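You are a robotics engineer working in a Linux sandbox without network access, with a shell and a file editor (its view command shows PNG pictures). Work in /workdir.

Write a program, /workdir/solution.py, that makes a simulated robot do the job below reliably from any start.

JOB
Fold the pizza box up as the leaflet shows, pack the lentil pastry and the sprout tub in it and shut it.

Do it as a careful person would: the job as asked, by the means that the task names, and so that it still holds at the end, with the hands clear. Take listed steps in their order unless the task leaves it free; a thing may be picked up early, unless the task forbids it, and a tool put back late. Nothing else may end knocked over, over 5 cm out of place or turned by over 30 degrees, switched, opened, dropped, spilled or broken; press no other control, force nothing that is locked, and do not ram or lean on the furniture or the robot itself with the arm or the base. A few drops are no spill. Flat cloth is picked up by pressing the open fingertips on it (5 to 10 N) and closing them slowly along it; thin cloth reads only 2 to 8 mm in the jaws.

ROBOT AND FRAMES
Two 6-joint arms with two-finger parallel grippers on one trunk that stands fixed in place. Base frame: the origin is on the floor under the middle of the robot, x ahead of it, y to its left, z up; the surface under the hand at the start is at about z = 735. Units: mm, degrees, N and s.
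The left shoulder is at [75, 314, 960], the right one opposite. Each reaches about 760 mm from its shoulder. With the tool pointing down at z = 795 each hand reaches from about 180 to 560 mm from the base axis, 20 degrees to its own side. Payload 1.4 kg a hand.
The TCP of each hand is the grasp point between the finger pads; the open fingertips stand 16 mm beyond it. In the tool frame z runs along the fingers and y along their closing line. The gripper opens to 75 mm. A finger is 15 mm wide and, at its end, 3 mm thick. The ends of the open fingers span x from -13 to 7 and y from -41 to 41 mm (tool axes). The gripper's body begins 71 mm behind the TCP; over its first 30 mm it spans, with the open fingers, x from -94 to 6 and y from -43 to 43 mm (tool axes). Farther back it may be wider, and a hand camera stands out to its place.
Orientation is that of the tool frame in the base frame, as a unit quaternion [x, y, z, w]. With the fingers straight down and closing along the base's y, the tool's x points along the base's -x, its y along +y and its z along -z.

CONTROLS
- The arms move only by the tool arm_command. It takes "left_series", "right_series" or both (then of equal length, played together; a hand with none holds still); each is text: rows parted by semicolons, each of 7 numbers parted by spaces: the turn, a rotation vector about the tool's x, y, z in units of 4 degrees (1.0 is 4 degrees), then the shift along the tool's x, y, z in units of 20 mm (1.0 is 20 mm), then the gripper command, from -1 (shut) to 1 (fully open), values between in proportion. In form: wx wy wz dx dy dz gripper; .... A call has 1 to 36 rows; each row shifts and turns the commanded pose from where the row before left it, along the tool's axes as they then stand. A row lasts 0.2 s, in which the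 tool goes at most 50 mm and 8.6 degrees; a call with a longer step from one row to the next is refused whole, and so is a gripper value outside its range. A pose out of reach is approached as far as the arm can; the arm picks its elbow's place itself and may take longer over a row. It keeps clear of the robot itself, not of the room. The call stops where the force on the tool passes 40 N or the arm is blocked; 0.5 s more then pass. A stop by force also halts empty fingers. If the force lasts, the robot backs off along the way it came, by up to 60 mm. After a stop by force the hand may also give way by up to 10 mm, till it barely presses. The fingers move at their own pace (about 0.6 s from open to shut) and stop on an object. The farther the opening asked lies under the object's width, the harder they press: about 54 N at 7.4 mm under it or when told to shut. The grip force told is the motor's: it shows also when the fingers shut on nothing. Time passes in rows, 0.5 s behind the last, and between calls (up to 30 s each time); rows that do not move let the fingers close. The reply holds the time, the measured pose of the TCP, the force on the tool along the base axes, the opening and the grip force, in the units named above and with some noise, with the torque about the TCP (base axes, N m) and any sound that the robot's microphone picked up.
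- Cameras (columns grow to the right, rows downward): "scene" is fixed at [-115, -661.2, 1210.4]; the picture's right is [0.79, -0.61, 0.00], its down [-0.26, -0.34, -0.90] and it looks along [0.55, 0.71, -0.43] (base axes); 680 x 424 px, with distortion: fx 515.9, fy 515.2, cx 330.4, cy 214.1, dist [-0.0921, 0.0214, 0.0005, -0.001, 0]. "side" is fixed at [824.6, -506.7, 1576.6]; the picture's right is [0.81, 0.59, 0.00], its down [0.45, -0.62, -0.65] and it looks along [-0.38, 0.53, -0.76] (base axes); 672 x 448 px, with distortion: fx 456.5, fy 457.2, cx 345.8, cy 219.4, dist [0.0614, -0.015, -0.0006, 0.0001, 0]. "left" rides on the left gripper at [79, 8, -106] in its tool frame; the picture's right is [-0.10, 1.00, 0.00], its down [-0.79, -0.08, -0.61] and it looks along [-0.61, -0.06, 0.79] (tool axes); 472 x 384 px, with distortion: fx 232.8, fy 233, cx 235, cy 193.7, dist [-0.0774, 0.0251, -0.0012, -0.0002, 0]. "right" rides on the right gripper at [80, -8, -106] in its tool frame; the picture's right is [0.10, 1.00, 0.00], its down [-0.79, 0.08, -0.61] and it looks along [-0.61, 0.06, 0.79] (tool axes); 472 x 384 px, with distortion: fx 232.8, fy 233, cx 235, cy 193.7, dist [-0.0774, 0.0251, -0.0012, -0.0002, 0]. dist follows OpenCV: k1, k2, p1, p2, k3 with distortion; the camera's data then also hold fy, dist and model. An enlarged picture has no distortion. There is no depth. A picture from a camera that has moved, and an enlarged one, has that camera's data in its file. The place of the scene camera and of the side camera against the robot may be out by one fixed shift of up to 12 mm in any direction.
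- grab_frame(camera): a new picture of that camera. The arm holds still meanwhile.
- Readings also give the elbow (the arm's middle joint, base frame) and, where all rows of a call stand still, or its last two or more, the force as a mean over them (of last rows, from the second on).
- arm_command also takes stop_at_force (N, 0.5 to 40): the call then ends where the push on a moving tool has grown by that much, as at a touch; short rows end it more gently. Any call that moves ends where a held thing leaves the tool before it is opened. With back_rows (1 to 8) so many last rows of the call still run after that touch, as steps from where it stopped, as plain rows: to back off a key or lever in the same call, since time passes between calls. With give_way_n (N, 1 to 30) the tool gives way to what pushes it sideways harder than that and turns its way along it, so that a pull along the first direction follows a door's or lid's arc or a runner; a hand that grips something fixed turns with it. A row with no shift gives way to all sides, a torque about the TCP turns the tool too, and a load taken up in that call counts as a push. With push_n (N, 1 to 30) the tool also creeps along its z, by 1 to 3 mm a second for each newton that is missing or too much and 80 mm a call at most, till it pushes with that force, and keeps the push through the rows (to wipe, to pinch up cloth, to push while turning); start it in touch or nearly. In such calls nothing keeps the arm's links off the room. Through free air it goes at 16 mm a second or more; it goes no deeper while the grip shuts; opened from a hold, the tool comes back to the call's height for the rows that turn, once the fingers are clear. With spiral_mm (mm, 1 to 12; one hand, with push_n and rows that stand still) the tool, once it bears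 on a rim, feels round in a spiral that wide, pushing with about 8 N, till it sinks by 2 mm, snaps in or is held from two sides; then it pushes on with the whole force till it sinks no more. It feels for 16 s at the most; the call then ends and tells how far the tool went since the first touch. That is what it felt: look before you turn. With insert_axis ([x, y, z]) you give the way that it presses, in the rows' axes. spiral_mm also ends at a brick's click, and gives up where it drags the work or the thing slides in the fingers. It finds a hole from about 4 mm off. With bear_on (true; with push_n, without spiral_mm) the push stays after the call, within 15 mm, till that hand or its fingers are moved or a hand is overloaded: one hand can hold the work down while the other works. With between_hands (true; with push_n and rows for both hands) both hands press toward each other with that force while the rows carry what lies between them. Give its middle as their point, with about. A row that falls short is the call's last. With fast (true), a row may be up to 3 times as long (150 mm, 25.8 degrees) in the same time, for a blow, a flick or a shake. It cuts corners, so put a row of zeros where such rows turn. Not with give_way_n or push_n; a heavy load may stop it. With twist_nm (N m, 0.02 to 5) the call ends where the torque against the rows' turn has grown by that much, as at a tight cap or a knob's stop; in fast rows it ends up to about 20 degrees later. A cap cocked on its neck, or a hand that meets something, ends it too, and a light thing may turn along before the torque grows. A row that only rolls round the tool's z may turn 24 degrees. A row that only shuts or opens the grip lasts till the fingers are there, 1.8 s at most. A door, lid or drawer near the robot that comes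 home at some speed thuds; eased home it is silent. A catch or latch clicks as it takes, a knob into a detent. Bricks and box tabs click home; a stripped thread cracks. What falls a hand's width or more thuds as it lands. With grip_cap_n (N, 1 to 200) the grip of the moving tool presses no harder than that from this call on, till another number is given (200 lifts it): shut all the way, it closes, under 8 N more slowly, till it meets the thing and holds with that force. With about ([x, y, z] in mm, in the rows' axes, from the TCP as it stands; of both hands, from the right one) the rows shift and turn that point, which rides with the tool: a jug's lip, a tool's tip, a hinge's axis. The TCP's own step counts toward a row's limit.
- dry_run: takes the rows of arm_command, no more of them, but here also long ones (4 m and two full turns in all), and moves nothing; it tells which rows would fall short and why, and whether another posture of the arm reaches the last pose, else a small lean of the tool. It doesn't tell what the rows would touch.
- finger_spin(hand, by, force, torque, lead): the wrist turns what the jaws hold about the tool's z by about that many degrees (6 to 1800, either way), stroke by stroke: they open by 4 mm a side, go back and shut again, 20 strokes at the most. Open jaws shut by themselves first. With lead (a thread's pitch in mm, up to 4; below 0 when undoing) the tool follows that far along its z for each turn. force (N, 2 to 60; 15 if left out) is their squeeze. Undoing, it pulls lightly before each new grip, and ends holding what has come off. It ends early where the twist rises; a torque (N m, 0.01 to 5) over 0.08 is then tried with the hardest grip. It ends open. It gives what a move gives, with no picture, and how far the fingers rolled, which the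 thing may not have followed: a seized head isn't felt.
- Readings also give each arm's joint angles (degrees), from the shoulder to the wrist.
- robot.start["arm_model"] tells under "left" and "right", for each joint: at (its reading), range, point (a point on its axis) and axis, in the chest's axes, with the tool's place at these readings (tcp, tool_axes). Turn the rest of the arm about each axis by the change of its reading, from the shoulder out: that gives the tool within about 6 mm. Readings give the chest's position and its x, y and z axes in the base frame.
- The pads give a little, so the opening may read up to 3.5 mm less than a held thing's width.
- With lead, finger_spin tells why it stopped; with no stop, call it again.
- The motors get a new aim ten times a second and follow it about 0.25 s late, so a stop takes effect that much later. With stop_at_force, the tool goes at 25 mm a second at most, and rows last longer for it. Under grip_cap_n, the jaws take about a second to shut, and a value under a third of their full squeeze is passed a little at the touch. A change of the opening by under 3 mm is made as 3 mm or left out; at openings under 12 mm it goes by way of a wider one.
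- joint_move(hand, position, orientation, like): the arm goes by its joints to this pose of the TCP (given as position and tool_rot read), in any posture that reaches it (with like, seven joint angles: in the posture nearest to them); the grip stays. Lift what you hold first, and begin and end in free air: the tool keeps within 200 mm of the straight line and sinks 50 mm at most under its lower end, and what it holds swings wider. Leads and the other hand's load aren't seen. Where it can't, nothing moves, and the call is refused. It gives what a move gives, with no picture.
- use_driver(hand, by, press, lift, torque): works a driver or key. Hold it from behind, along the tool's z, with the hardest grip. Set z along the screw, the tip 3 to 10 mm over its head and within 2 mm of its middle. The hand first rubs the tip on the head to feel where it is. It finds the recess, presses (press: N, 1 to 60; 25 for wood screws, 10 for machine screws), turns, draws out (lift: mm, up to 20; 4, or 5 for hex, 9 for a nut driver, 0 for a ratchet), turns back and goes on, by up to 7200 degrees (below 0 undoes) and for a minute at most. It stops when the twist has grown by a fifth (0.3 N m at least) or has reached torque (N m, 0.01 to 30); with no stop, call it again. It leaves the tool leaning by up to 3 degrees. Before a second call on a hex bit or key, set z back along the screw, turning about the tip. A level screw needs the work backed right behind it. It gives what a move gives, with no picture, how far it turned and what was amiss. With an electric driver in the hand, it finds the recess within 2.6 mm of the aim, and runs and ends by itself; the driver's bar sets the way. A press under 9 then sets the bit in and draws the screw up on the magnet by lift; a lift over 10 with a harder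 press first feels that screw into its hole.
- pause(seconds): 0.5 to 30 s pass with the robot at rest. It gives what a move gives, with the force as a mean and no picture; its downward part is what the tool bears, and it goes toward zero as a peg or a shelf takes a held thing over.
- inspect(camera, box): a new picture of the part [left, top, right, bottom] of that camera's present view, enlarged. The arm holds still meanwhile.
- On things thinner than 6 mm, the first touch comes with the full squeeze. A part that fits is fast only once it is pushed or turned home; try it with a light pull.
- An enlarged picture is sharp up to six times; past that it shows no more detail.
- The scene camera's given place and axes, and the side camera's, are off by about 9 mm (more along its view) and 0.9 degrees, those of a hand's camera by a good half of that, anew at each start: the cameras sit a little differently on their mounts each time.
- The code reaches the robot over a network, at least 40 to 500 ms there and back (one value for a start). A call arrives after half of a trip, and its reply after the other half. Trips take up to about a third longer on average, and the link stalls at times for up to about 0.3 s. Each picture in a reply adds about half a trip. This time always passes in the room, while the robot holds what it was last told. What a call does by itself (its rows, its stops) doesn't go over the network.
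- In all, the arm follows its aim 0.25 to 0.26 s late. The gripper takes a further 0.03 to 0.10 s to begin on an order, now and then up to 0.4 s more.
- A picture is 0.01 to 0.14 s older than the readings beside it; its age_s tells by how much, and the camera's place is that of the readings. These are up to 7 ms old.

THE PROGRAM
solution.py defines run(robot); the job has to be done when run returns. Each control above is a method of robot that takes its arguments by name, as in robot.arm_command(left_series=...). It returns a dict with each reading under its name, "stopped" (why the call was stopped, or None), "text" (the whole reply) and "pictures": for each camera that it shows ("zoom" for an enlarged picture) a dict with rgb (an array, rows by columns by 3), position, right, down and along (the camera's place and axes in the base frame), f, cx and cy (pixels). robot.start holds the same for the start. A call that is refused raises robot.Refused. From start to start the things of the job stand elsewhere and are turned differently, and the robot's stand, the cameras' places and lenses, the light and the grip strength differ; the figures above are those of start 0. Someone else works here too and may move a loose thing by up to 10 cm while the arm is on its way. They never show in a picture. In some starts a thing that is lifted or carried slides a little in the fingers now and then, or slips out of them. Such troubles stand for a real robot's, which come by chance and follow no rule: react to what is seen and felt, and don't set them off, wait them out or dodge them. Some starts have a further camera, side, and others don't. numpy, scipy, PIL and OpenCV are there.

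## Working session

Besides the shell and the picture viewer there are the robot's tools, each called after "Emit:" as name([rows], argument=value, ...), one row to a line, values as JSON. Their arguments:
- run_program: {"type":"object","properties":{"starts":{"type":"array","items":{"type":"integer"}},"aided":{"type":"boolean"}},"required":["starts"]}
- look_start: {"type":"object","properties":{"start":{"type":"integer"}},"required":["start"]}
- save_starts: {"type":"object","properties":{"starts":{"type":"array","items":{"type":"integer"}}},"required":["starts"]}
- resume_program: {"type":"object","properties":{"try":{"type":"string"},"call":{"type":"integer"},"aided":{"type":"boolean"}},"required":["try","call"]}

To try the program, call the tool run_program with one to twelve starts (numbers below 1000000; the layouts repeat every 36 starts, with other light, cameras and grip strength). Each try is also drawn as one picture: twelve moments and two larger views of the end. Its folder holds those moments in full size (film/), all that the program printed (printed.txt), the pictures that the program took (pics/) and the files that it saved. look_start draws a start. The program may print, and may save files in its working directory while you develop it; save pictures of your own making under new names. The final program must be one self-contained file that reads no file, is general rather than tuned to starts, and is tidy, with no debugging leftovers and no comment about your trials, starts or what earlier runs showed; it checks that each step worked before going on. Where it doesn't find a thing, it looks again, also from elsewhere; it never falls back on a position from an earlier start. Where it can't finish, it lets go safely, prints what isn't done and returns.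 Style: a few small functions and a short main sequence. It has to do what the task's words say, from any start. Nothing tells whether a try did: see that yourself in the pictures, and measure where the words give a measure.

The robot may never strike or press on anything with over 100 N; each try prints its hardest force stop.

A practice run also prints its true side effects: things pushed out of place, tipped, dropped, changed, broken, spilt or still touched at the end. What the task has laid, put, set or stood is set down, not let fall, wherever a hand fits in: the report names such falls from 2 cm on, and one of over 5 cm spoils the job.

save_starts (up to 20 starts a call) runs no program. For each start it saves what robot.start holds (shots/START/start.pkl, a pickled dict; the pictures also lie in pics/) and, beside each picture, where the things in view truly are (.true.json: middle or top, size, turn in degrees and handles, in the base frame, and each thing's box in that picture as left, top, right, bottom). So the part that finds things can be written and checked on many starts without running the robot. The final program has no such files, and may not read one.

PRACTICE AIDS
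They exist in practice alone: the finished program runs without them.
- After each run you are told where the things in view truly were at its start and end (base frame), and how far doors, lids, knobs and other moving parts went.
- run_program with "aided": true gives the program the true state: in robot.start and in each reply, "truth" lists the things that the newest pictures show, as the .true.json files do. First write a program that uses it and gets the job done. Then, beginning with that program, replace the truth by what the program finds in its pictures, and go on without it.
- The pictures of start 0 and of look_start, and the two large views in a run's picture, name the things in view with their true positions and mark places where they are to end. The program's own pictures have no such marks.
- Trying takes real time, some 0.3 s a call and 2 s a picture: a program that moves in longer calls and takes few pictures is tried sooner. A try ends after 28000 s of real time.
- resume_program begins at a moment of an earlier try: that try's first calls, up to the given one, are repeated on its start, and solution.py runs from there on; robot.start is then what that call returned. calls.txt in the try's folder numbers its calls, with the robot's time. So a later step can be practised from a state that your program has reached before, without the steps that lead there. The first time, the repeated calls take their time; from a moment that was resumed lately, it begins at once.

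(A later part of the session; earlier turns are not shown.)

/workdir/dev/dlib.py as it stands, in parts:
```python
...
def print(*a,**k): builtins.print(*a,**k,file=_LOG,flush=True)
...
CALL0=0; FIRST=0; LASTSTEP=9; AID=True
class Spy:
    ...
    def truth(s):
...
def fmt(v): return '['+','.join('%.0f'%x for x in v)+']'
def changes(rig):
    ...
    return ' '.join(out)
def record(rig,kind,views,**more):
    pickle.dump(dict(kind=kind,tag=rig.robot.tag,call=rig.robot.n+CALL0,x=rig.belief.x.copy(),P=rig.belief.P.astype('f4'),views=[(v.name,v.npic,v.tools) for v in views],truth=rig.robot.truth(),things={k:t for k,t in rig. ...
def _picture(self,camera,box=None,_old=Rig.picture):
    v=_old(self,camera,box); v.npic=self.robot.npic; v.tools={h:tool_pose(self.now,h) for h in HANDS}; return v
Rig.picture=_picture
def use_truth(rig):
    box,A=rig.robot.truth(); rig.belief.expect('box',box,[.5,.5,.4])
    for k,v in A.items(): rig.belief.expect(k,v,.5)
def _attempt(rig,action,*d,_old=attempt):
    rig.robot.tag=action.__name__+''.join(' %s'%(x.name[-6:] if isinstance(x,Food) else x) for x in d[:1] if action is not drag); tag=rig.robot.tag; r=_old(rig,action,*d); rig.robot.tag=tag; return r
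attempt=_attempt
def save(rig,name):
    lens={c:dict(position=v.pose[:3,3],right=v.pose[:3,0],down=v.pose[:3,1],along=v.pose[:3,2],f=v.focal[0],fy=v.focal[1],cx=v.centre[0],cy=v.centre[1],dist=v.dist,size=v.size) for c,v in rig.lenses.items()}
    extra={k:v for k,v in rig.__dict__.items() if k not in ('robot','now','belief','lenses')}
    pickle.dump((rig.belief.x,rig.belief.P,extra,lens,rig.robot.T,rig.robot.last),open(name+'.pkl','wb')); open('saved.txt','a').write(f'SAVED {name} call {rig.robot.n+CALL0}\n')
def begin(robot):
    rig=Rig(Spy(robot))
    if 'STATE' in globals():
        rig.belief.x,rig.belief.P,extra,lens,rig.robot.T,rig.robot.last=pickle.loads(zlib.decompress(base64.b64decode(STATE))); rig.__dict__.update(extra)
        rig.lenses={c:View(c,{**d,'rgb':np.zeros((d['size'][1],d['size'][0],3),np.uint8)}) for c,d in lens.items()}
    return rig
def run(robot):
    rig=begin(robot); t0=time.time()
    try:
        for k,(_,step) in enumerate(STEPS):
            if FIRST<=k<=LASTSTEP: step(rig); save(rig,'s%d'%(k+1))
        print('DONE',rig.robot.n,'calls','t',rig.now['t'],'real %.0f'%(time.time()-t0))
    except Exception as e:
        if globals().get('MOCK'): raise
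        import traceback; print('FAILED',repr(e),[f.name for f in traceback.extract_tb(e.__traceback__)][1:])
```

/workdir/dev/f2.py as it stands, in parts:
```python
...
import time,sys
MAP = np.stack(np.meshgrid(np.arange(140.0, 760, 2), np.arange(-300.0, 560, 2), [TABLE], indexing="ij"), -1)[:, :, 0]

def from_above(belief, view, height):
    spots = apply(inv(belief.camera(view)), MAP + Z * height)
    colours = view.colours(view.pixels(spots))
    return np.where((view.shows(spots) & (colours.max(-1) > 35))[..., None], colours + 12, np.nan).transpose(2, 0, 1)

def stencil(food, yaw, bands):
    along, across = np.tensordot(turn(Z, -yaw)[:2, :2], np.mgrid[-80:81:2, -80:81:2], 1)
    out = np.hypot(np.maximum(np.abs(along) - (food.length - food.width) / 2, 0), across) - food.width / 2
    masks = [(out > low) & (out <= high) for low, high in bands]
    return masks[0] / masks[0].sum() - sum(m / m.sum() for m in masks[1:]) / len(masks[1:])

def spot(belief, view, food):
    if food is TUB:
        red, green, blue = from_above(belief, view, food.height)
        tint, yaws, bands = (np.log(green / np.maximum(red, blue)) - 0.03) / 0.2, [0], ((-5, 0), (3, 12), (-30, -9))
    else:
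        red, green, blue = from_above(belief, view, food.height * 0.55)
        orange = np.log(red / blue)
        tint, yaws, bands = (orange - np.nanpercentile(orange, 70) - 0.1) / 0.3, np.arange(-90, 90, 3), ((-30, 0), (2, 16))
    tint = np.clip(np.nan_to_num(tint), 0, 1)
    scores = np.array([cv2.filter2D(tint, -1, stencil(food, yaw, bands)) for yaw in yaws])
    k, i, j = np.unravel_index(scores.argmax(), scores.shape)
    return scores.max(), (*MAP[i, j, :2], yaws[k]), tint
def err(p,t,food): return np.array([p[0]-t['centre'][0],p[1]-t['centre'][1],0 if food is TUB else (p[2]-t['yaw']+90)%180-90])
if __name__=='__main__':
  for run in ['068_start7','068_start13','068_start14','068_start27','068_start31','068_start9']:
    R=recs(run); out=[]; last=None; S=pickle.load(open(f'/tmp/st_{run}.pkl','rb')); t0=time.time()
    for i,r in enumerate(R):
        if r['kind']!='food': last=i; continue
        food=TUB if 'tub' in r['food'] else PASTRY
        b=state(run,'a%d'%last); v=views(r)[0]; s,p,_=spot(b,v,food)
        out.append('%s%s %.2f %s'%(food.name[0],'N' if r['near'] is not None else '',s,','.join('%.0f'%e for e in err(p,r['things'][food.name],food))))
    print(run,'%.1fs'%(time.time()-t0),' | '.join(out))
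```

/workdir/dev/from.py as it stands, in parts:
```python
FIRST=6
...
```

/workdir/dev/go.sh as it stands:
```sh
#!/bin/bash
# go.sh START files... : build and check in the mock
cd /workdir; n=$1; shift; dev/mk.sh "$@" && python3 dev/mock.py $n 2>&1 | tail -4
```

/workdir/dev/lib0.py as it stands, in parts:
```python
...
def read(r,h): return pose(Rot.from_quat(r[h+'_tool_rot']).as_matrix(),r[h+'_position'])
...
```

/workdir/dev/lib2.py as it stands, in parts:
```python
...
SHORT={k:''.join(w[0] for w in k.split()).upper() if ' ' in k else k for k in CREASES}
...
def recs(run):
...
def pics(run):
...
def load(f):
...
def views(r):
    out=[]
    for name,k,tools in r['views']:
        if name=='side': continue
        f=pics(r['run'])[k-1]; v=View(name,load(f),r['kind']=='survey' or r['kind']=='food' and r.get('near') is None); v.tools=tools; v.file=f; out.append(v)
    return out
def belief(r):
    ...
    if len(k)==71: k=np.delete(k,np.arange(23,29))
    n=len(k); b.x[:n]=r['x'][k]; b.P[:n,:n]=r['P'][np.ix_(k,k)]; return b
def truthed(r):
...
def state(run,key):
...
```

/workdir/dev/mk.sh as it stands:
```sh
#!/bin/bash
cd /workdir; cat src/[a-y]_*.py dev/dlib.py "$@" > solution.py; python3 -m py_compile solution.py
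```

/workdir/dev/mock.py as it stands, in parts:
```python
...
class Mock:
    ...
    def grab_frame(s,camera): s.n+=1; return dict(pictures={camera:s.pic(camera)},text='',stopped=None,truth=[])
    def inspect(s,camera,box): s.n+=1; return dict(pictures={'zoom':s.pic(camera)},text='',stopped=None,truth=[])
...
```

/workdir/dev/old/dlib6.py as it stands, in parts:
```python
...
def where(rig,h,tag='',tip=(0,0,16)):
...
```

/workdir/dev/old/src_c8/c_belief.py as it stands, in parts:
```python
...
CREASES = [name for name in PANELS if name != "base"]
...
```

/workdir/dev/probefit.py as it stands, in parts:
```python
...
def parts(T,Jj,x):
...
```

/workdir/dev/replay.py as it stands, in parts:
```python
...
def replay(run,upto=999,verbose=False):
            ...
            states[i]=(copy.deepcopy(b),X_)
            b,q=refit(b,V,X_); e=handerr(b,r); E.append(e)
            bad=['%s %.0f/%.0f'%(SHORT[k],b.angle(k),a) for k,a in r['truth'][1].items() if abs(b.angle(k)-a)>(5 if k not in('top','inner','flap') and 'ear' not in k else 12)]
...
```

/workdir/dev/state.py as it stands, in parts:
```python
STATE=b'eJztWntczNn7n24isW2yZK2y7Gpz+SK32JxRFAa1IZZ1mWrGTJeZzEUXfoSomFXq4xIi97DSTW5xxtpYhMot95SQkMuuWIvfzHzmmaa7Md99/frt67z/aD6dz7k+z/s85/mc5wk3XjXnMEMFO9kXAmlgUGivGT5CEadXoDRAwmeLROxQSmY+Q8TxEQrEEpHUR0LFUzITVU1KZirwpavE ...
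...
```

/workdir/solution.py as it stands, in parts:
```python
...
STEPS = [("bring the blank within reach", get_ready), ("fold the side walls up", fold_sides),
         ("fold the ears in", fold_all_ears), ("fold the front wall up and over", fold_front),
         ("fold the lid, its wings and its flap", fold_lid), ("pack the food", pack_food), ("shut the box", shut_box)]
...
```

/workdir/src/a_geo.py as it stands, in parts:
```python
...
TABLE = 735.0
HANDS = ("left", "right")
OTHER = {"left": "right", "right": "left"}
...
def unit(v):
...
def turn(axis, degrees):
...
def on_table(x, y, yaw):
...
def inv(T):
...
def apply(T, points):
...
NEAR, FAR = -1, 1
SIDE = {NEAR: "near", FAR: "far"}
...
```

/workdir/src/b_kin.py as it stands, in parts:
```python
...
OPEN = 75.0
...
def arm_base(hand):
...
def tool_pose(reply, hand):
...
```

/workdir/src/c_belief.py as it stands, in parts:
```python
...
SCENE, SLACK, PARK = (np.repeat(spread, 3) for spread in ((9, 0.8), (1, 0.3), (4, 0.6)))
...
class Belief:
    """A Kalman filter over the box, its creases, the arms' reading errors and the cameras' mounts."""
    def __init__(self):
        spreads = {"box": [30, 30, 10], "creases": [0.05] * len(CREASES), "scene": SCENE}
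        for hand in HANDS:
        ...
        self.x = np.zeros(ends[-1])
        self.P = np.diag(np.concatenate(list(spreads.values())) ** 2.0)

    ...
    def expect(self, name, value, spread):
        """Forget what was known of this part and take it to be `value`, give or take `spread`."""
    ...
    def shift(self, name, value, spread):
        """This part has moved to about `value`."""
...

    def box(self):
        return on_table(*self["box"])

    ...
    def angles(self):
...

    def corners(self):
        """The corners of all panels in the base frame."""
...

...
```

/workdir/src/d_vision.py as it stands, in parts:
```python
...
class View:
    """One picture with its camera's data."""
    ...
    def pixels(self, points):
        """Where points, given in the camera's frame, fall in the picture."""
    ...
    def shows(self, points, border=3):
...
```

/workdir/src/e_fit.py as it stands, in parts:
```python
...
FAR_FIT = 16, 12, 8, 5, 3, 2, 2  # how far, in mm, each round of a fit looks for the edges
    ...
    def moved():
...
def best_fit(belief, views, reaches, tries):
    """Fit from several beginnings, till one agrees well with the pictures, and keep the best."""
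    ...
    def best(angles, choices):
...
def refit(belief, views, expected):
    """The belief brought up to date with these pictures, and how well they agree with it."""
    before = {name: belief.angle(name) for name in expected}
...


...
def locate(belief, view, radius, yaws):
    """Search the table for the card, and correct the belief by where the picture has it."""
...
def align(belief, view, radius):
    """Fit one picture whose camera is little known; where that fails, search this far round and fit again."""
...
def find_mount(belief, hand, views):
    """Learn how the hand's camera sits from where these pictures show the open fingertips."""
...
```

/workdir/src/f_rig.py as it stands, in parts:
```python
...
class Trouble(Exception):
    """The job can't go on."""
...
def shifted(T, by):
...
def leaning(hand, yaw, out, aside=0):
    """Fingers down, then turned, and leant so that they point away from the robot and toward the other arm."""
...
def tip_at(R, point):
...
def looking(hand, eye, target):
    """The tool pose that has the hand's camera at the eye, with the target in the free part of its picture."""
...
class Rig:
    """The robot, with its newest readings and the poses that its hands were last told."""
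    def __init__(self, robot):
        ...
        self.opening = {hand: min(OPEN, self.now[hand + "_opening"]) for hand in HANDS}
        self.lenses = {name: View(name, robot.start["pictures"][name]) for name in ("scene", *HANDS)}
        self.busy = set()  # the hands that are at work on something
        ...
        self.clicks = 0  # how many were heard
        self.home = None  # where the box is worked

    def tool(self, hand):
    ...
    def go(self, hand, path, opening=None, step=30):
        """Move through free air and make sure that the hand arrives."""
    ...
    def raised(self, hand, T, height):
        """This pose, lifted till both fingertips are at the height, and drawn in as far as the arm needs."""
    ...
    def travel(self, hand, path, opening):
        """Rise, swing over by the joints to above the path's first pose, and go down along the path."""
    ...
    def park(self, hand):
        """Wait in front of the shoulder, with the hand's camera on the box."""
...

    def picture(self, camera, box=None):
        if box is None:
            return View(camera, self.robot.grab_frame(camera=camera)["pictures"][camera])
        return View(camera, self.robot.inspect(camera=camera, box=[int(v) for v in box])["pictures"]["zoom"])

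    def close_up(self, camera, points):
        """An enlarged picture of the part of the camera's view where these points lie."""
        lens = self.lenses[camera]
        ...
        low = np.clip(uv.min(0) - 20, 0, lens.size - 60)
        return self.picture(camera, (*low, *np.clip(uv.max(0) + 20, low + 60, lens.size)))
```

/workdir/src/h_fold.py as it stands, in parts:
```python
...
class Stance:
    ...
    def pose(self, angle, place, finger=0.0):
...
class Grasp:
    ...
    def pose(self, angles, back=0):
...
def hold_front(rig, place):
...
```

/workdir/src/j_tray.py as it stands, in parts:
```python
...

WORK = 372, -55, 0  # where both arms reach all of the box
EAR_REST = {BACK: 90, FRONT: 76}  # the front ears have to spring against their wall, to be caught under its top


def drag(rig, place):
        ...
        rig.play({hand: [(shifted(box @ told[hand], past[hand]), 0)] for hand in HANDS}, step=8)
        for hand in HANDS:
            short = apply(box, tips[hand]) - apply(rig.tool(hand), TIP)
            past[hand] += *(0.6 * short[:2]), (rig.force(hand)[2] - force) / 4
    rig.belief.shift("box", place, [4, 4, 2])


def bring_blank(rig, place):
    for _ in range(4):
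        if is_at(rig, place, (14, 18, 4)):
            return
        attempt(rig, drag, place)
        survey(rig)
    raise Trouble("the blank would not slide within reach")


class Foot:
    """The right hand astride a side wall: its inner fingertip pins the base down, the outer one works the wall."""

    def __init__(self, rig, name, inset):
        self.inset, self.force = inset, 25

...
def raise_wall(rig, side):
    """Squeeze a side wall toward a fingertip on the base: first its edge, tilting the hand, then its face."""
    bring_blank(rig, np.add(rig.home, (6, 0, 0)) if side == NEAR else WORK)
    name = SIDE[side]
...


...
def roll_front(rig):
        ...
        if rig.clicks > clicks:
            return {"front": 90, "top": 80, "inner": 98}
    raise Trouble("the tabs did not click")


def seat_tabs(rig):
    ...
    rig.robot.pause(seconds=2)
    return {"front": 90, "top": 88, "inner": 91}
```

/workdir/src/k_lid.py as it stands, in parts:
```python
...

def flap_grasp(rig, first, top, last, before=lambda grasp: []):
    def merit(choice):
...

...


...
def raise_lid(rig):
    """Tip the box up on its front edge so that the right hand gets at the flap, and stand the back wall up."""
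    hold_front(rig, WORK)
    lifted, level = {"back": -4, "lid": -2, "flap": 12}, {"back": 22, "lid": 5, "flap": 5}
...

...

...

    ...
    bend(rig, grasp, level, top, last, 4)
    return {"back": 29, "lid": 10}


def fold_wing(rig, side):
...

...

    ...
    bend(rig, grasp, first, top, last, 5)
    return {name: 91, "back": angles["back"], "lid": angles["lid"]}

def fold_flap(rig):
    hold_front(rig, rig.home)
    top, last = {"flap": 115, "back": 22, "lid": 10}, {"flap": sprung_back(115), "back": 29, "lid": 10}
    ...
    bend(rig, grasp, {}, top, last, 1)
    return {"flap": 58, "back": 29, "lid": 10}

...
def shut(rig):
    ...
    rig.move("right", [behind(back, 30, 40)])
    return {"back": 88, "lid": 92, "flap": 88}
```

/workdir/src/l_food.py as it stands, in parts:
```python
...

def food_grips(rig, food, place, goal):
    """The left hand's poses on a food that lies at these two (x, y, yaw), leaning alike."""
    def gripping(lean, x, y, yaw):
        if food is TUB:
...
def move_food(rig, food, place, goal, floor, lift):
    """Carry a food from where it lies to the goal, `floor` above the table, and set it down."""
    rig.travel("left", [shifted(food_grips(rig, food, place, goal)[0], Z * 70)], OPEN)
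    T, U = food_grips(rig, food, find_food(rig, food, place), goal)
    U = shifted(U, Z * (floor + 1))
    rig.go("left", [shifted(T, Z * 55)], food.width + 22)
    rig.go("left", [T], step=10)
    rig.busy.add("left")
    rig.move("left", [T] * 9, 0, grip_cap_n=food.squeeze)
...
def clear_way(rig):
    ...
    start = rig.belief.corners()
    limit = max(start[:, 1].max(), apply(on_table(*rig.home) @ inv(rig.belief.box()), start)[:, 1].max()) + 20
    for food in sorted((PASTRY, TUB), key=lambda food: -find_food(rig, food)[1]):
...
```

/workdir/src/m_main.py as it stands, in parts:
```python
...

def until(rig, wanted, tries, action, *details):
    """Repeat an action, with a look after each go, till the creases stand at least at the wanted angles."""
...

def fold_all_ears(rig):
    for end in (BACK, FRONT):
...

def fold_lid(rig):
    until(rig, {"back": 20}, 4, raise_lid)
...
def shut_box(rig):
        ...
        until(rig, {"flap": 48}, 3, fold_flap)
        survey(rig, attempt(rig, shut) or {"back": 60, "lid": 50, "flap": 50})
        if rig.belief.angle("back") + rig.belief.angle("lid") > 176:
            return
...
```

```bash
cd /workdir/dev; sed -i 's/np.nanpercentile(orange, 70) - 0.1/np.median(orange[orange > np.nanmean(orange)]) - 0.1/' f2.py; python3 f2.py | tr '|' '\n' | grep -E '(^| )lN? 0' | awk '{printf "%s %s %s|",$(NF-2),$(NF-1),$NF}'; echo
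cat > f3.py <<'E'
from f2 import *
for n in range(36):
    T={t['name']:t for f in glob.glob(f'/workdir/shots/{n}/pics/*.true.json') for t in json.load(open(f))['things']}; o=[]
    for c in ('left','scene'):
        v=View(c,load(f'/workdir/shots/{n}/pics/000_{c}.png'))
        for food in (PASTRY,TUB):
            s,p,_=spot(Belief(),v,food); e=err(p,T[food.name],food); o.append('%.0f%s'%(s*100,'' if np.hypot(*e[:2])<60 else 'x'))
    print(n,*o,end=' | ')
print()
for run in ['068_start7','068_start13','068_start14','068_start27','068_start31','068_start9']:
    R=recs(run); S=pickle.load(open(f'/tmp/st_{run}.pkl','rb')); i=max(int(k[1:]) for k in S if isinstance(k,str)); b=state(run,'a%d'%i); d=R[i]['truth'][0]-b['box']
    print(run,d,b['left base']+[*d[:2],0],b['right base']+[*d[:2],0],b['left joints'],b['right joints'])
E
python3 f3.py
```

```text
l 0.73 -8,-2,0|l 0.73 -8,-2,0|lN 0.84 -6,2,3|l 0.23 19,-34,-62|l 0.08 333,-154,-80|lN 0.82 -7,0,4|l 0.67 -3,-11,-3|l 0.67 -3,-11,-3|l 0.69 -6,1,-3|l 0.70 -4,3,-3|lN 0.92 -4,1,0|l 0.05 336,-283,-77|l 0.10 38,-181,88|lN 0.78 -8,7,-2|l 0.09 108,-232,88|lN 0.74 -10,4,4|l 0.75 -2,-7,3|l 0.75 -4,-7,-3|l 0.14 -40,-441,68|l 0.13 -40,-439,74|l 0.04 31,-58,-72|l 0.04 33,-52,-69|l 0.10 381,-76,78|lN 0.86 -11,6,0|l 0.76 -10,-7,3|l 0.73 -10,-7,3|l 0.75 -9,0,2|l 0.76 -7,2,2|lN 0.92 -7,-4,-1|l 0.46 -7,-25,0|l 0.05 -37,-183,87|lN 0.81 -7,7,3|l 0.71 -5,-10,1|l 0.71 -5,-10,1|l 0.04 153,33,64|l 0.04 147,25,82|lN 0.79 -3,5,1|l 0.04 146,-116,45|l 0.04 122,-174,87|lN 0.79 -4,10,-3|l 0.75 0,-3,-2|l 0.75 0,-3,-2|
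0 78 0x 0x 53 | 1 67 84 73 53 | 2 83 83 66 50 | 3 63 3x 40x 0x | 4 86 31 70 54 | 5 81 73 77x 36x | 6 72 41 75x 37x | 7 73 63 79 51 | 8 57 0x 61 57 | 9 86 74 78 45 | 10 82 84 62 42 | 11 88 89 71 0x | 12 84 1x 60 34 | 13 75 44 61x 21x | 14 81 94 66 43 | 15 88 80 68 34x | 16 83 94 69 49 | 17 86 94 72x 37 | 18 85 45 62 34 | 19 84 85 66 25 | 20 91 56 68 39 | 21 72 72 72 33 | 22 75 95 64x 51x | 23 88 74 74 60 | 24 63 32 72x 31x | 25 86 91 78 56 | 26 89 69 75 39x | 27 72 80 64 33 | 28 72 92 19x 56 | 29 66 76 80 56x | 30 82 76 0x 40 | 31 80 64 70 50 | 32 83 95 68 54 | 33 72 71 64 33 | 34 79 78 64 38 | 35 59 79 74 43 | 
068_start7 [6.9 3.  0.1] [-4.5 -2.2 -0.2] [ 6.   1.8 -1.3] [ 0.   0.4  0.1 -1.4  1.3  0.6] [-0.  -0.6  1.1 -0.1  0.8  2.1]
068_start13 [ 3.6 -4.3  0. ] [ 2.6 -8.6 -0.2] [14.4 -2.7 -3.1] [-0.4  0.5  0.6  0.9  0.9  0.6] [ 1.4 -0.4  0.8  2.7  3.4 -1.2]
068_start14 [  3.5 -10.3  -1.4] [  4.  -11.   -1.7] [-4.1 -4.4  0.8] [-0.2  0.1  0.4  1.7  3.3 -1.5] [ 0.7  0.   0.4 -2.3 -0.2  1.2]
068_start27 [9.  1.4 0.1] [12.1 -2.  -4.6] [-5.9  1.9  0. ] [-0.1  0.2 -0.   3.6  1.  -0.5] [ 0.2  0.3 -0.2 -1.6  0.6  0. ]
068_start31 [ 3.5 -1.1 -0.3] [ 1.  -2.8  0. ] [ 9.6 -1.4 -2.9] [-0.3  0.7  0.3  0.8  1.1  3.8] [ 0.4 -0.2  0.5  1.9  0.8  0.6]
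068_start9 [-0.6 -4.8  0.4] [ 9.6 -1.4  1. ] [-14.2   2.1   0.7] [-0.7  1.3  0.1  2.3 -0.4 -0.8] [ 0.3 -0.9  1.1 -4.5  0.6 -2.6]
```

```bash
cd /workdir/dev; cat > f4.py <<'E'
import os; os.environ['OMP_NUM_THREADS']=os.environ['OPENBLAS_NUM_THREADS']='1'
from lib2 import *
import time
cv2.setNumThreads(1)
def one(n):
    T={t['name']:t for f in glob.glob(f'/workdir/shots/{n}/pics/*.true.json') for t in json.load(open(f))['things']}['pizza box']; t=np.array([*T['centre'][:2],T['yaw']%360-180]); o=[]
    for c in ('scene','left','right'):
        t0=time.time(); b=Belief(); b.expect('box',(450,-130,0),[200,200,30]); v=View(c,load(f'/workdir/shots/{n}/pics/000_{c}.png'),True)
        locate(b,v,180,np.arange(-33,34,3)); e0=b['box']-t; b.expect('box',b['box'],[40,40,5]); q=best_fit(b,[v],FAR_FIT,6); e=b['box']-t
        o.append('%.0f:%.0f>%.0f/%.0f'%(q*100,np.hypot(*e0[:2]),np.hypot(*e[:2]),e[2]))
    return '%d '%n+' '.join(o)
if __name__=='__main__':
    from multiprocessing import Pool
    t0=time.time()
    with Pool(2) as p: print(' | '.join(p.map(one,range(36))))
    print(time.time()-t0)
E
python3 f4.py; nproc
```

```text
0 82:28>11/0 47:46>39/2 93:11>5/-1 | 1 87:40>17/0 56:17>18/2 86:20>8/0 | 2 94:20>15/0 95:6>5/0 90:6>9/2 | 3 80:59>7/-0 76:53>46/-5 95:32>27/2 | 4 92:23>16/-1 67:22>25/1 68:30>23/-1 | 5 90:45>20/0 90:19>11/1 94:12>11/-3 | 6 89:33>20/0 74:35>34/4 93:23>3/-2 | 7 94:24>15/0 75:25>18/0 93:12>7/1 | 8 93:9>11/-1 64:29>22/-2 96:5>4/-0 | 9 92:31>5/-1 55:23>18/-1 76:32>19/-4 | 10 90:8>14/1 78:7>9/-2 84:42>15/3 | 11 73:16>8/-0 88:24>22/-4 57:54>56/8 | 12 81:6>6/0 74:20>26/1 79:18>8/-3 | 13 89:35>3/0 47:18>17/-1 72:22>11/-2 | 14 90:20>22/1 71:13>11/3 93:29>19/2 | 15 82:70>25/1 81:18>11/2 86:6>0/0 | 16 93:36>30/1 96:4>2/1 79:30>19/2 | 17 91:32>23/0 91:13>12/2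 74:32>20/4 | 18 92:20>13/0 47:33>26/-3 92:11>6/-1 | 19 80:23>20/1 83:25>15/1 98:23>4/3 | 20 93:32>26/1 84:25>28/4 94:25>10/4 | 21 88:17>10/1 48:12>7/-1 89:11>9/-0 | 22 92:53>5/-0 93:29>16/3 83:8>9/-2 | 23 94:10>13/-1 80:23>16/2 83:4>9/2 | 24 82:35>10/0 45:50>42/-2 91:11>6/-1 | 25 93:14>13/1 57:35>47/8 87:22>7/3 | 26 89:42>8/1 84:17>13/-2 82:30>19/-0 | 27 65:23>16/-0 57:21>11/-1 75:18>13/-0 | 28 86:32>12/-0 80:19>11/-0 79:46>30/-3 | 29 94:40>10/0 82:32>21/1 92:4>9/-1 | 30 91:9>10/-0 88:19>18/-3 68:25>23/-4 | 31 93:47>5/-0 77:23>23/-4 93:15>3/0 | 32 81:36>1/-1 94:13>6/-0 85:15>9/3 | 33 85:33>29/1 68:58>48/4 96:6>5/-3 | 34 92:5>1/1 95:12>13/3 62:50>49/7 | 35 91:13>20/-0 80:65>56/5 84:26>4/-0
125.03758454322815
2
```

```bash
cd /workdir; cp -r src dev/old/src_c9; cat > src/g_look.py <<'E'


# ---------------------------------------------------------------- looking

def look(rig, corners):
    """Enlarged pictures of these points from every camera that is not at work."""
    rig.top = corners[:, 2].max()
    for hand in HANDS:
        rig.park(hand)
    return [rig.close_up(camera, corners) for camera in rig.lenses if camera not in rig.busy]


def survey(rig, expected=None):
    """See how the box stands; `expected` names the creases that were worked and their likely angles."""
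    expected = expected or {}
    after = copy.deepcopy(rig.belief)
    for name, angle in expected.items():
        after.expect(name, angle, 0)
    corners = np.r_[rig.belief.corners(), after.corners()]
    if refit(rig.belief, look(rig, corners), expected) < 0.5:
        around = np.concatenate([corners + (x, y, 0) for x in (-80, 80) for y in (-80, 80)])
        if refit(rig.belief, look(rig, around), rig.belief.loose_angles()) < 0.35:
            raise Trouble("the box is not to be made out in the pictures")
    rig.top = rig.belief.corners()[:, 2].max()


def find_box(rig):
    """Search the table for the flat blank, with one camera after the other."""
    for camera in rig.lenses:
        if camera in HANDS:
            rig.park(camera)
        view, belief = rig.picture(camera), Belief()
        locate(belief, view, 180, np.arange(-33, 34, 3))
        belief.expect("box", belief["box"], [40, 40, 5])
        if best_fit(belief, [view], FAR_FIT, 6) > 0.6:
            rig.belief = Belief()
            rig.belief.expect("box", belief["box"], [40, 40, 5])
            return
    raise Trouble("the blank is not to be seen")


def calibrate_hand(rig, hand):
    """Learn how the hand and its camera truly sit, from pictures of the blank in three postures."""
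    rig.park(OTHER[hand])
    sign, shoulder = arm_base(hand)
    tips, views = [], []
    for x, y, z, yaw, out, aside in ((-30, 40, 140, 27, 0, 0), (-20, 40, 90, -17, 16, 16), (-30, 30, 110, 73, -11, 16)):
        spot = apply(rig.belief.box(), (x, -sign * y, z))
        spot[:2] -= unit((spot - shoulder)[:2]) * max(0, np.hypot(*(spot - shoulder)[:2]) - 500)
        rig.go(hand, [rig.raised(hand, tip_at(leaning(hand, sign * yaw, out, aside), spot), 0)], OPEN)
        tips.append(rig.picture(hand, (125, 90, 345, 255)))
        views.append(rig.picture(hand))
    if not find_mount(rig.belief, hand, tips):
        raise Trouble(f"the {hand} camera does not show the fingertips")
    return [align(rig.belief, view, 72) for view in views]


def calibrate(rig):
    """Bring both hands and all cameras into agreement about where the blank lies."""
    shares = [share for hand in HANDS for share in calibrate_hand(rig, hand)]
    for view in look(rig, rig.belief.corners()):
        rig.belief.expect(view.parts[-1], 0, PARK if view.name in HANDS else SCENE)
        shares.append(align(rig.belief, view, 36))
    if min(shares) < 0.45:
        raise Trouble("the cameras do not agree on where the blank lies")
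E
python3 - <<'E'
import re
def sub(f,a,b,n=1):
    s=open(f).read(); assert s.count(a)>=1,(f,a); open(f,'w').write(s.replace(a,b) if n==0 else s.replace(a,b,n))
sub('src/c_belief.py','"box": [30, 30, 10]','"box": [200, 200, 30]')
sub('src/c_belief.py','''        self.P = np.diag(''','''        self.x[self.at["box"]] = 450, -130, 0  # the middle of what the arms reach
        self.P = np.diag(''')
sub('src/c_belief.py','''    def corners(self):''','''    def loose_angles(self):
        return {name: self.angle(name) for name in CREASES if name in self.loose}

    def corners(self):''')
sub('src/e_fit.py','"""The belief brought up to date with these pictures, and how well they agree with it."""','"""Bring the belief up to date with these pictures; returns how well they then agree with it."""')
sub('src/e_fit.py','''    for hand in HANDS:
        best.expect(hand + " slack", 0, SLACK)
    return best, share''','''    belief.x, belief.P = best.x, best.P
    belief.forget_slack()
    return share''')
sub('src/e_fit.py','''    for hand in HANDS:
        belief.expect(hand + " slack", 0, SLACK)
    return share''','''    belief.forget_slack()
    return share''')
sub('src/c_belief.py','''    def box(self):''','''    def forget_slack(self):
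        for hand in HANDS:
            self.expect(hand + " slack", 0, SLACK)

    def box(self):''')
sub('src/f_rig.py','''        self.home = None  # where the box is worked
''','')
sub('src/f_rig.py','for name in ("scene", *HANDS)}','for name in ("scene", "right", "left")}')
sub('src/f_rig.py','''    def picture(self, camera, box=None):
        if box is None:
            return View(camera, self.robot.grab_frame(camera=camera)["pictures"][camera])
        return View(camera, self.robot.inspect(camera=camera, box=[int(v) for v in box])["pictures"]["zoom"])

    def close_up(self, camera, points):
        """An enlarged picture of the part of the camera's view where these points lie."""''','''    def picture(self, camera, box=None, parked=False):
        if box is None:
            return View(camera, self.robot.grab_frame(camera=camera)["pictures"][camera], parked)
        return View(camera, self.robot.inspect(camera=camera, box=[int(v) for v in box])["pictures"]["zoom"], parked)

    def close_up(self, camera, points):
        """An enlarged picture of the part of a parked camera's view where these points lie."""''')
sub('src/f_rig.py','low + 60, lens.size)))','low + 60, lens.size)), True)')
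sub('src/j_tray.py','''WORK = 372, -55, 0  # where both arms reach all of the box
''','''WORK = 372, -55, 0  # where both arms reach all of the box
NEAR_WORK = 400, -55, 0  # where the near wall's crease lies well in from the table's edge
''')
sub('src/j_tray.py','np.add(rig.home, (6, 0, 0)) if side == NEAR else WORK','NEAR_WORK if side == NEAR else WORK')
sub('src/j_tray.py','''            return {"front": 90, "top": 80, "inner": 98}
''','''            for name in rig.belief.loose - {"front"}:
                rig.belief.expect(name, 90, 2)
            return {"front": 90}
''')
sub('src/j_tray.py','return {"front": 90, "top": 88, "inner": 91}','return {"front": 90}')
sub('src/k_lid.py','''    return {"back": 29, "lid": 10}
''','''    rig.belief.shift("flap", -4, 2)
    return {"back": 35, "lid": 1}
''')
sub('src/k_lid.py','return {name: 91, "back": angles["back"], "lid": angles["lid"]}','return {name: 91, "back": angles["back"]}')
sub('src/k_lid.py','hold_front(rig, rig.home)','hold_front(rig, WORK)')
sub('src/k_lid.py','return {"flap": 58, "back": 29, "lid": 10}','return {"flap": 62, "back": rig.belief.angle("back")}')
sub('src/k_lid.py','''    return {"back": 88, "lid": 92, "flap": 88}''','''    return SHUT''')
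sub('src/k_lid.py','''def flap_grasp(''','''SHUT = {"back": 88, "lid": 92, "flap": 88, "near wing": 90, "far wing": 90}


def flap_grasp(''')
sub('src/l_food.py','''

def food_grips(''','''
MAP = np.stack(np.meshgrid(np.arange(140.0, 760, 2), np.arange(-300.0, 560, 2), [TABLE], indexing="ij"), -1)[:, :, 0]


def from_above(rig, height):
    """What the left hand's camera shows, laid on a map this high over the table: red, green and blue, or NaN."""
    view = rig.picture("left")
    spots = apply(inv(rig.belief.camera(view)), MAP + Z * height)
    colours = view.colours(view.pixels(spots))
    return np.where(view.shows(spots) & (colours.max(-1) > 35), colours.transpose(2, 0, 1) + 12, np.nan)


def stencil(food, yaw, bands):
    """Weights that add up the first of these bands round the food's outline and take off the others."""
    along, across = np.tensordot(turn(Z, -yaw)[:2, :2], np.mgrid[-80:81:2, -80:81:2], 1)
    out = np.hypot(np.maximum(np.abs(along) - (food.length - food.width) / 2, 0), across) - food.width / 2
    masks = [(out > low) & (out <= high) for low, high in bands]
    return masks[0] / masks[0].sum() - np.mean([mask / mask.sum() for mask in masks[1:]], 0)


def spot_food(rig, food):
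    """The (x, y, yaw) of the tub's green rim, or of the pastry, which is more orange than the table; or None."""
    if food is TUB:
        red, green, blue = from_above(rig, food.height)
        tint, yaws, bands = (np.log(green / np.maximum(red, blue)) - 0.03) / 0.2, [0], ((-5, 0), (3, 12), (-30, -9))
    else:
        red, _, blue = from_above(rig, 0.55 * food.height)
        orange = np.log(red / blue)
        wood = np.median(orange[orange >= np.nanmean(orange)])
        tint, yaws, bands = (orange - wood - 0.1) / 0.3, np.arange(-90, 90, 3), ((-30, 0), (2, 16))
    tint = np.clip(np.nan_to_num(tint), 0, 1)
    scores = np.array([cv2.filter2D(tint, -1, stencil(food, yaw, bands)) for yaw in yaws])
    k, i, j = np.unravel_index(scores.argmax(), scores.shape)
    return np.array([*MAP[i, j, :2], yaws[k]]) if scores.max() > 0.58 else None


def find_food(rig, food):
    """Look for a food from where the left hand is, and then all over the table."""
    place = spot_food(rig, food)
    for y, x in product((200, 370, 0), (400, 550, 280)):
        if place is not None:
            break
        eye = np.array([min(x - 110, 330), (y + 280) / 2, max(TABLE + 370, rig.top + 190)])
        rig.travel("left", [rig.raised("left", looking("left", eye, (x, y, TABLE)), 0)], OPEN)
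        place = spot_food(rig, food)
    if place is None:
        raise Trouble(f"the {food.name} is not to be seen")
    return place


def food_grips(''')
sub('src/l_food.py','''    rig.travel("left", [shifted(food_grips(rig, food, place, goal)[0], Z * 70)], OPEN)
    T, U = food_grips(rig, food, find_food(rig, food, place), goal)
''','''    rig.travel("left", [shifted(food_grips(rig, food, place, goal)[0], Z * 70)], OPEN)
    nearer = spot_food(rig, food)
    if nearer is None or np.hypot(*(nearer - place)[:2]) > 25:
        raise Trouble(f"the {food.name} is not where it was")
    T, U = food_grips(rig, food, nearer, goal)
''')
sub('src/l_food.py','on_table(*rig.home)','on_table(*NEAR_WORK)')
s=open('src/m_main.py').read()
a=s.index('def until('); b=s.index('def fold_all_ears')
s=s[:a]+'''def work(rig, wanted, action, *details):
    """Do an action and see what came of it; where it went wrong, any crease may have moved."""
    survey(rig, attempt(rig, action, *details) or {**rig.belief.loose_angles(), **wanted})


def short_of(rig, wanted):
    return max(angle - rig.belief.angle(name) for name, angle in wanted.items())


def until(rig, wanted, tries, action, *details):
    """Repeat an action till the creases stand at least at the wanted angles."""
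    for _ in range(tries):
        if short_of(rig, wanted) <= 0:
            return
        work(rig, wanted, action, *details)
    if short_of(rig, wanted) > 9:
        raise Trouble(f"the {', '.join(wanted)} would not stay folded")


def get_ready(rig):
    find_box(rig)
    calibrate(rig)
    clear_way(rig)
    bring_blank(rig, NEAR_WORK)
    calibrate(rig)


def fold_sides(rig):
    for side, name in SIDE.items():
        until(rig, {name: 80}, 20, raise_wall, side)


'''+s[b:]
a=s.index('    for _ in range(4):\n        survey(rig, attempt(rig, roll_front)'); b=s.index('def fold_lid')
s=s[:a]+'''    for _ in range(4):
        work(rig, {"front": 70, "top": 65, "inner": 60}, roll_front)
        if rig.clicks and rig.belief.angle("front") > 80:
            work(rig, {"front": 90}, seat_tabs)
            if rig.belief.angle("front") > 84:
                while rig.belief.loose:
                    rig.belief.expect(rig.belief.loose.pop(), 90, 1)
                return
        survey(rig, rig.belief.loose_angles())
    raise Trouble("the tabs would not click home")


'''+s[b:]
s=s.replace('''        survey(rig, attempt(rig, shut) or {"back": 60, "lid": 50, "flap": 50})
        if rig.belief.angle("back") + rig.belief.angle("lid") > 176:''','''        work(rig, SHUT, shut)
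        if lid_slope(rig) < 4 and short_of(rig, SHUT) < 30:''')
open('src/m_main.py','w').write(s)
E
grep -n "rig.home" src/*.py; cd dev; sed -i 's/b,q=refit(b,V,X_)/q=refit(b,V,X_)/' replay.py; timeout 560 python3 replay.py
```

```text
068_start7 25s rms [0.9 1.  0.2 0.6 1.1 0.1]
  cal 0.95 | cal 0.94 | park 0.94 | cal 0.85 | cal 0.93 | park 0.92
068_start13 58s rms [1.7 2.3 0.2 0.7 1.7 0.1]
  cal 0.84 | cal 0.94 | park 0.97 | cal 0.69 | cal 0.81 | park 0.87 | 26 rai_wal-1 q0.95 [-10,2,-1][-0,0,-0]  | 30 draag q0.94  near 42/59 | 31 draag q0.95  near 42/59 | 71 shuut q0.85 [2,5,-0][-0,4,0] NW 78/90 FW 86/91 | 73 shuut q0.89 [-3,10,-1][-0,5,0] 
068_start14 31s rms [0.5 0.7 0.1 0.6 0.5 0.2]
  cal 0.89 | cal 0.87 | park 0.94 | cal 0.89 | cal 0.90 | park 0.95
068_start27 33s rms [1.1 0.7 0.4 0.6 0.7 0.2]
  cal 0.89 | cal 0.86 | park 0.79 | cal 0.79 | cal 0.91 | park 0.64
068_start31 58s rms [2.7 3.3 0.5 0.6 1.  0.1]
  cal 0.82 | cal 0.96 | park 0.93 | cal 0.59 | cal 0.94 | park 0.88 | 64 shuut q0.92  flap 76/88 | 65 shuut q0.81  flap 76/88 | 69 shuut q0.76 [-10,11,-2][1,-0,-0]  | 70 shuut q0.87 [-16,20,-3][1,2,-0] 
068_start9 31s rms [1.4 1.  0.2 2.9 1.6 0.2]
  cal 0.88 | cal 0.94 | park 0.97 | cal 0.89 | cal 0.94 | park 0.95
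```

```bash
cd /workdir; cp dev/dlib.py dev/old/dlib_c9.py; cp dev/aid.py dev/old/aid_c9.py; python3 - <<'E'
s=open('dev/dlib.py').read()
a=s.index('def record(')
s=s[:a]+'''def record(rig,kind,views,**more):
    pickle.dump(dict(kind=kind,tag=rig.robot.tag,call=rig.robot.n+CALL0,x=rig.belief.x.copy(),P=rig.belief.P.copy(),loose=set(rig.belief.loose),views=[(v.name,v.npic,v.tools,v.parked) for v in views],truth=rig.robot.truth(),things={k:t for k,t in rig.robot.T.items() if not k.startswith('pizza')},**more),rig.robot.data); rig.robot.data.flush()
def _picture(self,camera,box=None,parked=False,_old=Rig.picture):
    v=_old(self,camera,box,parked); v.npic=self.robot.npic; v.tools={h:tool_pose(self.now,h) for h in HANDS}; self.robot.view=v; return v
Rig.picture=_picture
def _attempt(rig,action,*d,_old=attempt):
    rig.robot.tag=action.__name__+''.join(' %s'%(x.name[-6:] if isinstance(x,Food) else x) for x in d[:1] if action is not drag); tag=rig.robot.tag; r=_old(rig,action,*d); rig.robot.tag=tag; return r
attempt=_attempt
def _refit(belief,views,expected,_old=refit):
    rig=RIG; record(rig,'survey',views,expected=expected); t0=time.process_time(); q=_old(belief,views,expected); box,A=rig.robot.truth(); t0=time.process_time()-t0
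    if box is None: print(rig.robot.tag,'q%.0f'%(q*100),fmt(belief['box']),*['%s:%.0f'%(SHORT[k],belief.angle(k)) for k in expected]); return q
    e=belief['box']-box-rig.__dict__.get('off',0)
    bad=['%s=%.0f'%(SHORT[k],belief.angle(k)) for k,a in A.items() if abs(belief.angle(k)-a)>(5 if k not in('top','inner','flap') and 'ear' not in k else 12)]
    print(rig.robot.tag.replace('raise_','r').replace('fold_',''),changes(rig),*(['q%.0f'%(q*100)] if q<.7 else []),*(['e'+fmt(e)] if np.abs(e*(1,1,2)).max()>4 else []),*bad,*(['%.0fs'%t0] if t0>12 else [])); return q
refit=_refit
def _align(belief,view,radius,_old=align):
    record(RIG,'align',[view],radius=radius); q=_old(belief,view,radius); RIG.robot.qs.append(q); return q
align=_align
def _calibrate(rig,_old=calibrate):
    rig.robot.qs=[]
    try: _old(rig)
    finally:
        box=rig.robot.truth()[0]; rig.off=0*rig.belief['box'] if box is None else rig.belief['box']-box
        print('cal %.0f'%(100*min(rig.robot.qs or [0])),'off',fmt(rig.off),changes(rig))
_calibrate.__name__='calibrate'; calibrate=_calibrate
def _spot(rig,food,_old=spot_food):
    p=_old(rig,food); record(rig,'food',[rig.robot.view],food=food.name,found=p); t=rig.robot.T.get(food.name)
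    if p is not None and t:
        e=p-[*t['centre'][:2],t['yaw']]-rig.off*(1,1,0); e[2]=0 if food is TUB else (e[2]+90)%180-90
        if np.abs(e).max()>9: print(food.name[-6:],'e'+fmt(e))
    return p
spot_food=_spot
def save(rig,name):
    lens={c:dict(position=v.pose[:3,3],right=v.pose[:3,0],down=v.pose[:3,1],along=v.pose[:3,2],f=v.focal[0],fy=v.focal[1],cx=v.centre[0],cy=v.centre[1],dist=v.dist,size=v.size) for c,v in rig.lenses.items()}
    extra={k:v for k,v in rig.__dict__.items() if k not in ('robot','now','belief','lenses')}
    pickle.dump((rig.belief.x,rig.belief.P,extra,lens,rig.robot.T,rig.robot.last,rig.belief.loose),open(name+'.pkl','wb')); open('saved.txt','a').write(f'SAVED {name} call {rig.robot.n+CALL0}\\n')
def begin(robot):
    global RIG
    RIG=rig=Rig(Spy(robot))
    if 'STATE' in globals():
        rig.belief.x,rig.belief.P,extra,lens,rig.robot.T,rig.robot.last,rig.belief.loose=pickle.loads(zlib.decompress(base64.b64decode(STATE))); rig.__dict__.update(extra)
        rig.lenses={c:View(c,{**d,'rgb':np.zeros((d['size'][1],d['size'][0],3),np.uint8)}) for c,d in lens.items()}
    if globals().get('MOCK'): mocked(rig)
    return rig
def mocked(rig):
    G=globals(); mf={}
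    def fb(rig): rig.belief.expect('box',rig.robot.truth()[0],1)
    def rf(belief,views,expected):
        belief.loose.update(expected)
        for k,v in expected.items(): belief.expect(k,v,1)
        return 1
    def sf(rig,food): t=rig.robot.T[food.name]; return np.array(mf.get(food.name,(*t['centre'][:2],t['yaw'])))
    def move_food(rig,food,place,goal,*a,_old=G['move_food']): _old(rig,food,place,goal,*a); mf[food.name]=goal
    G.update(find_box=fb,refit=rf,align=lambda *a:1,find_mount=lambda *a:1,spot_food=sf,move_food=move_food)
def run(robot):
    rig=begin(robot); t0=time.time()
    try:
        for k,(_,step) in enumerate(STEPS):
            if FIRST<=k<=LASTSTEP:
                if all(attempt(rig,step) is None for _ in range(2)): print('STOPPED'); return
                save(rig,'s%d'%(k+1))
        print('DONE',rig.robot.n,'calls','t',rig.now['t'],'real %.0f'%(time.time()-t0))
    except Exception as e:
        if globals().get('MOCK'): raise
        import traceback; print('FAILED',repr(e),[f.name for f in traceback.extract_tb(e.__traceback__)][1:])
'''
open('dev/dlib.py','w').write(s)
s=open('dev/lib2.py').read()
s=s.replace("""    for name,k,tools in r['views']:
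        if name=='side': continue
        f=pics(r['run'])[k-1]; v=View(name,load(f),r['kind']=='survey' or r['kind']=='food' and r.get('near') is None)""","""    for name,k,tools,*parked in r['views']:
        if name=='side': continue
        f=pics(r['run'])[k-1]; v=View(name,load(f),parked[0] if parked else r['kind']=='survey')""")
s=s.replace("b.P[:n,:n]=r['P'][np.ix_(k,k)]; return b","b.P[:n,:n]=r['P'][np.ix_(k,k)]; b.loose=set(r.get('loose',())); return b")
open('dev/lib2.py','w').write(s)
E
dev/go.sh 31; cat /tmp/mock/log.txt | tr '\n' '|' | cut -c1-600; dev/go.sh 19
```

```text
mock ok 719 calls 1217 s {'let_go/l': 6, 'raise_lid/r': 1}
cal 0 off [0,0,0] [528,-180,-9]|cal 0 off [-128,125,9] |  # 521 click|  # 522 click|DONE 719 calls t 1216.500000000001 real 7|
mock ok 719 calls 1213 s {'let_go/l': 6, 'raise_lid/r': 1}
```

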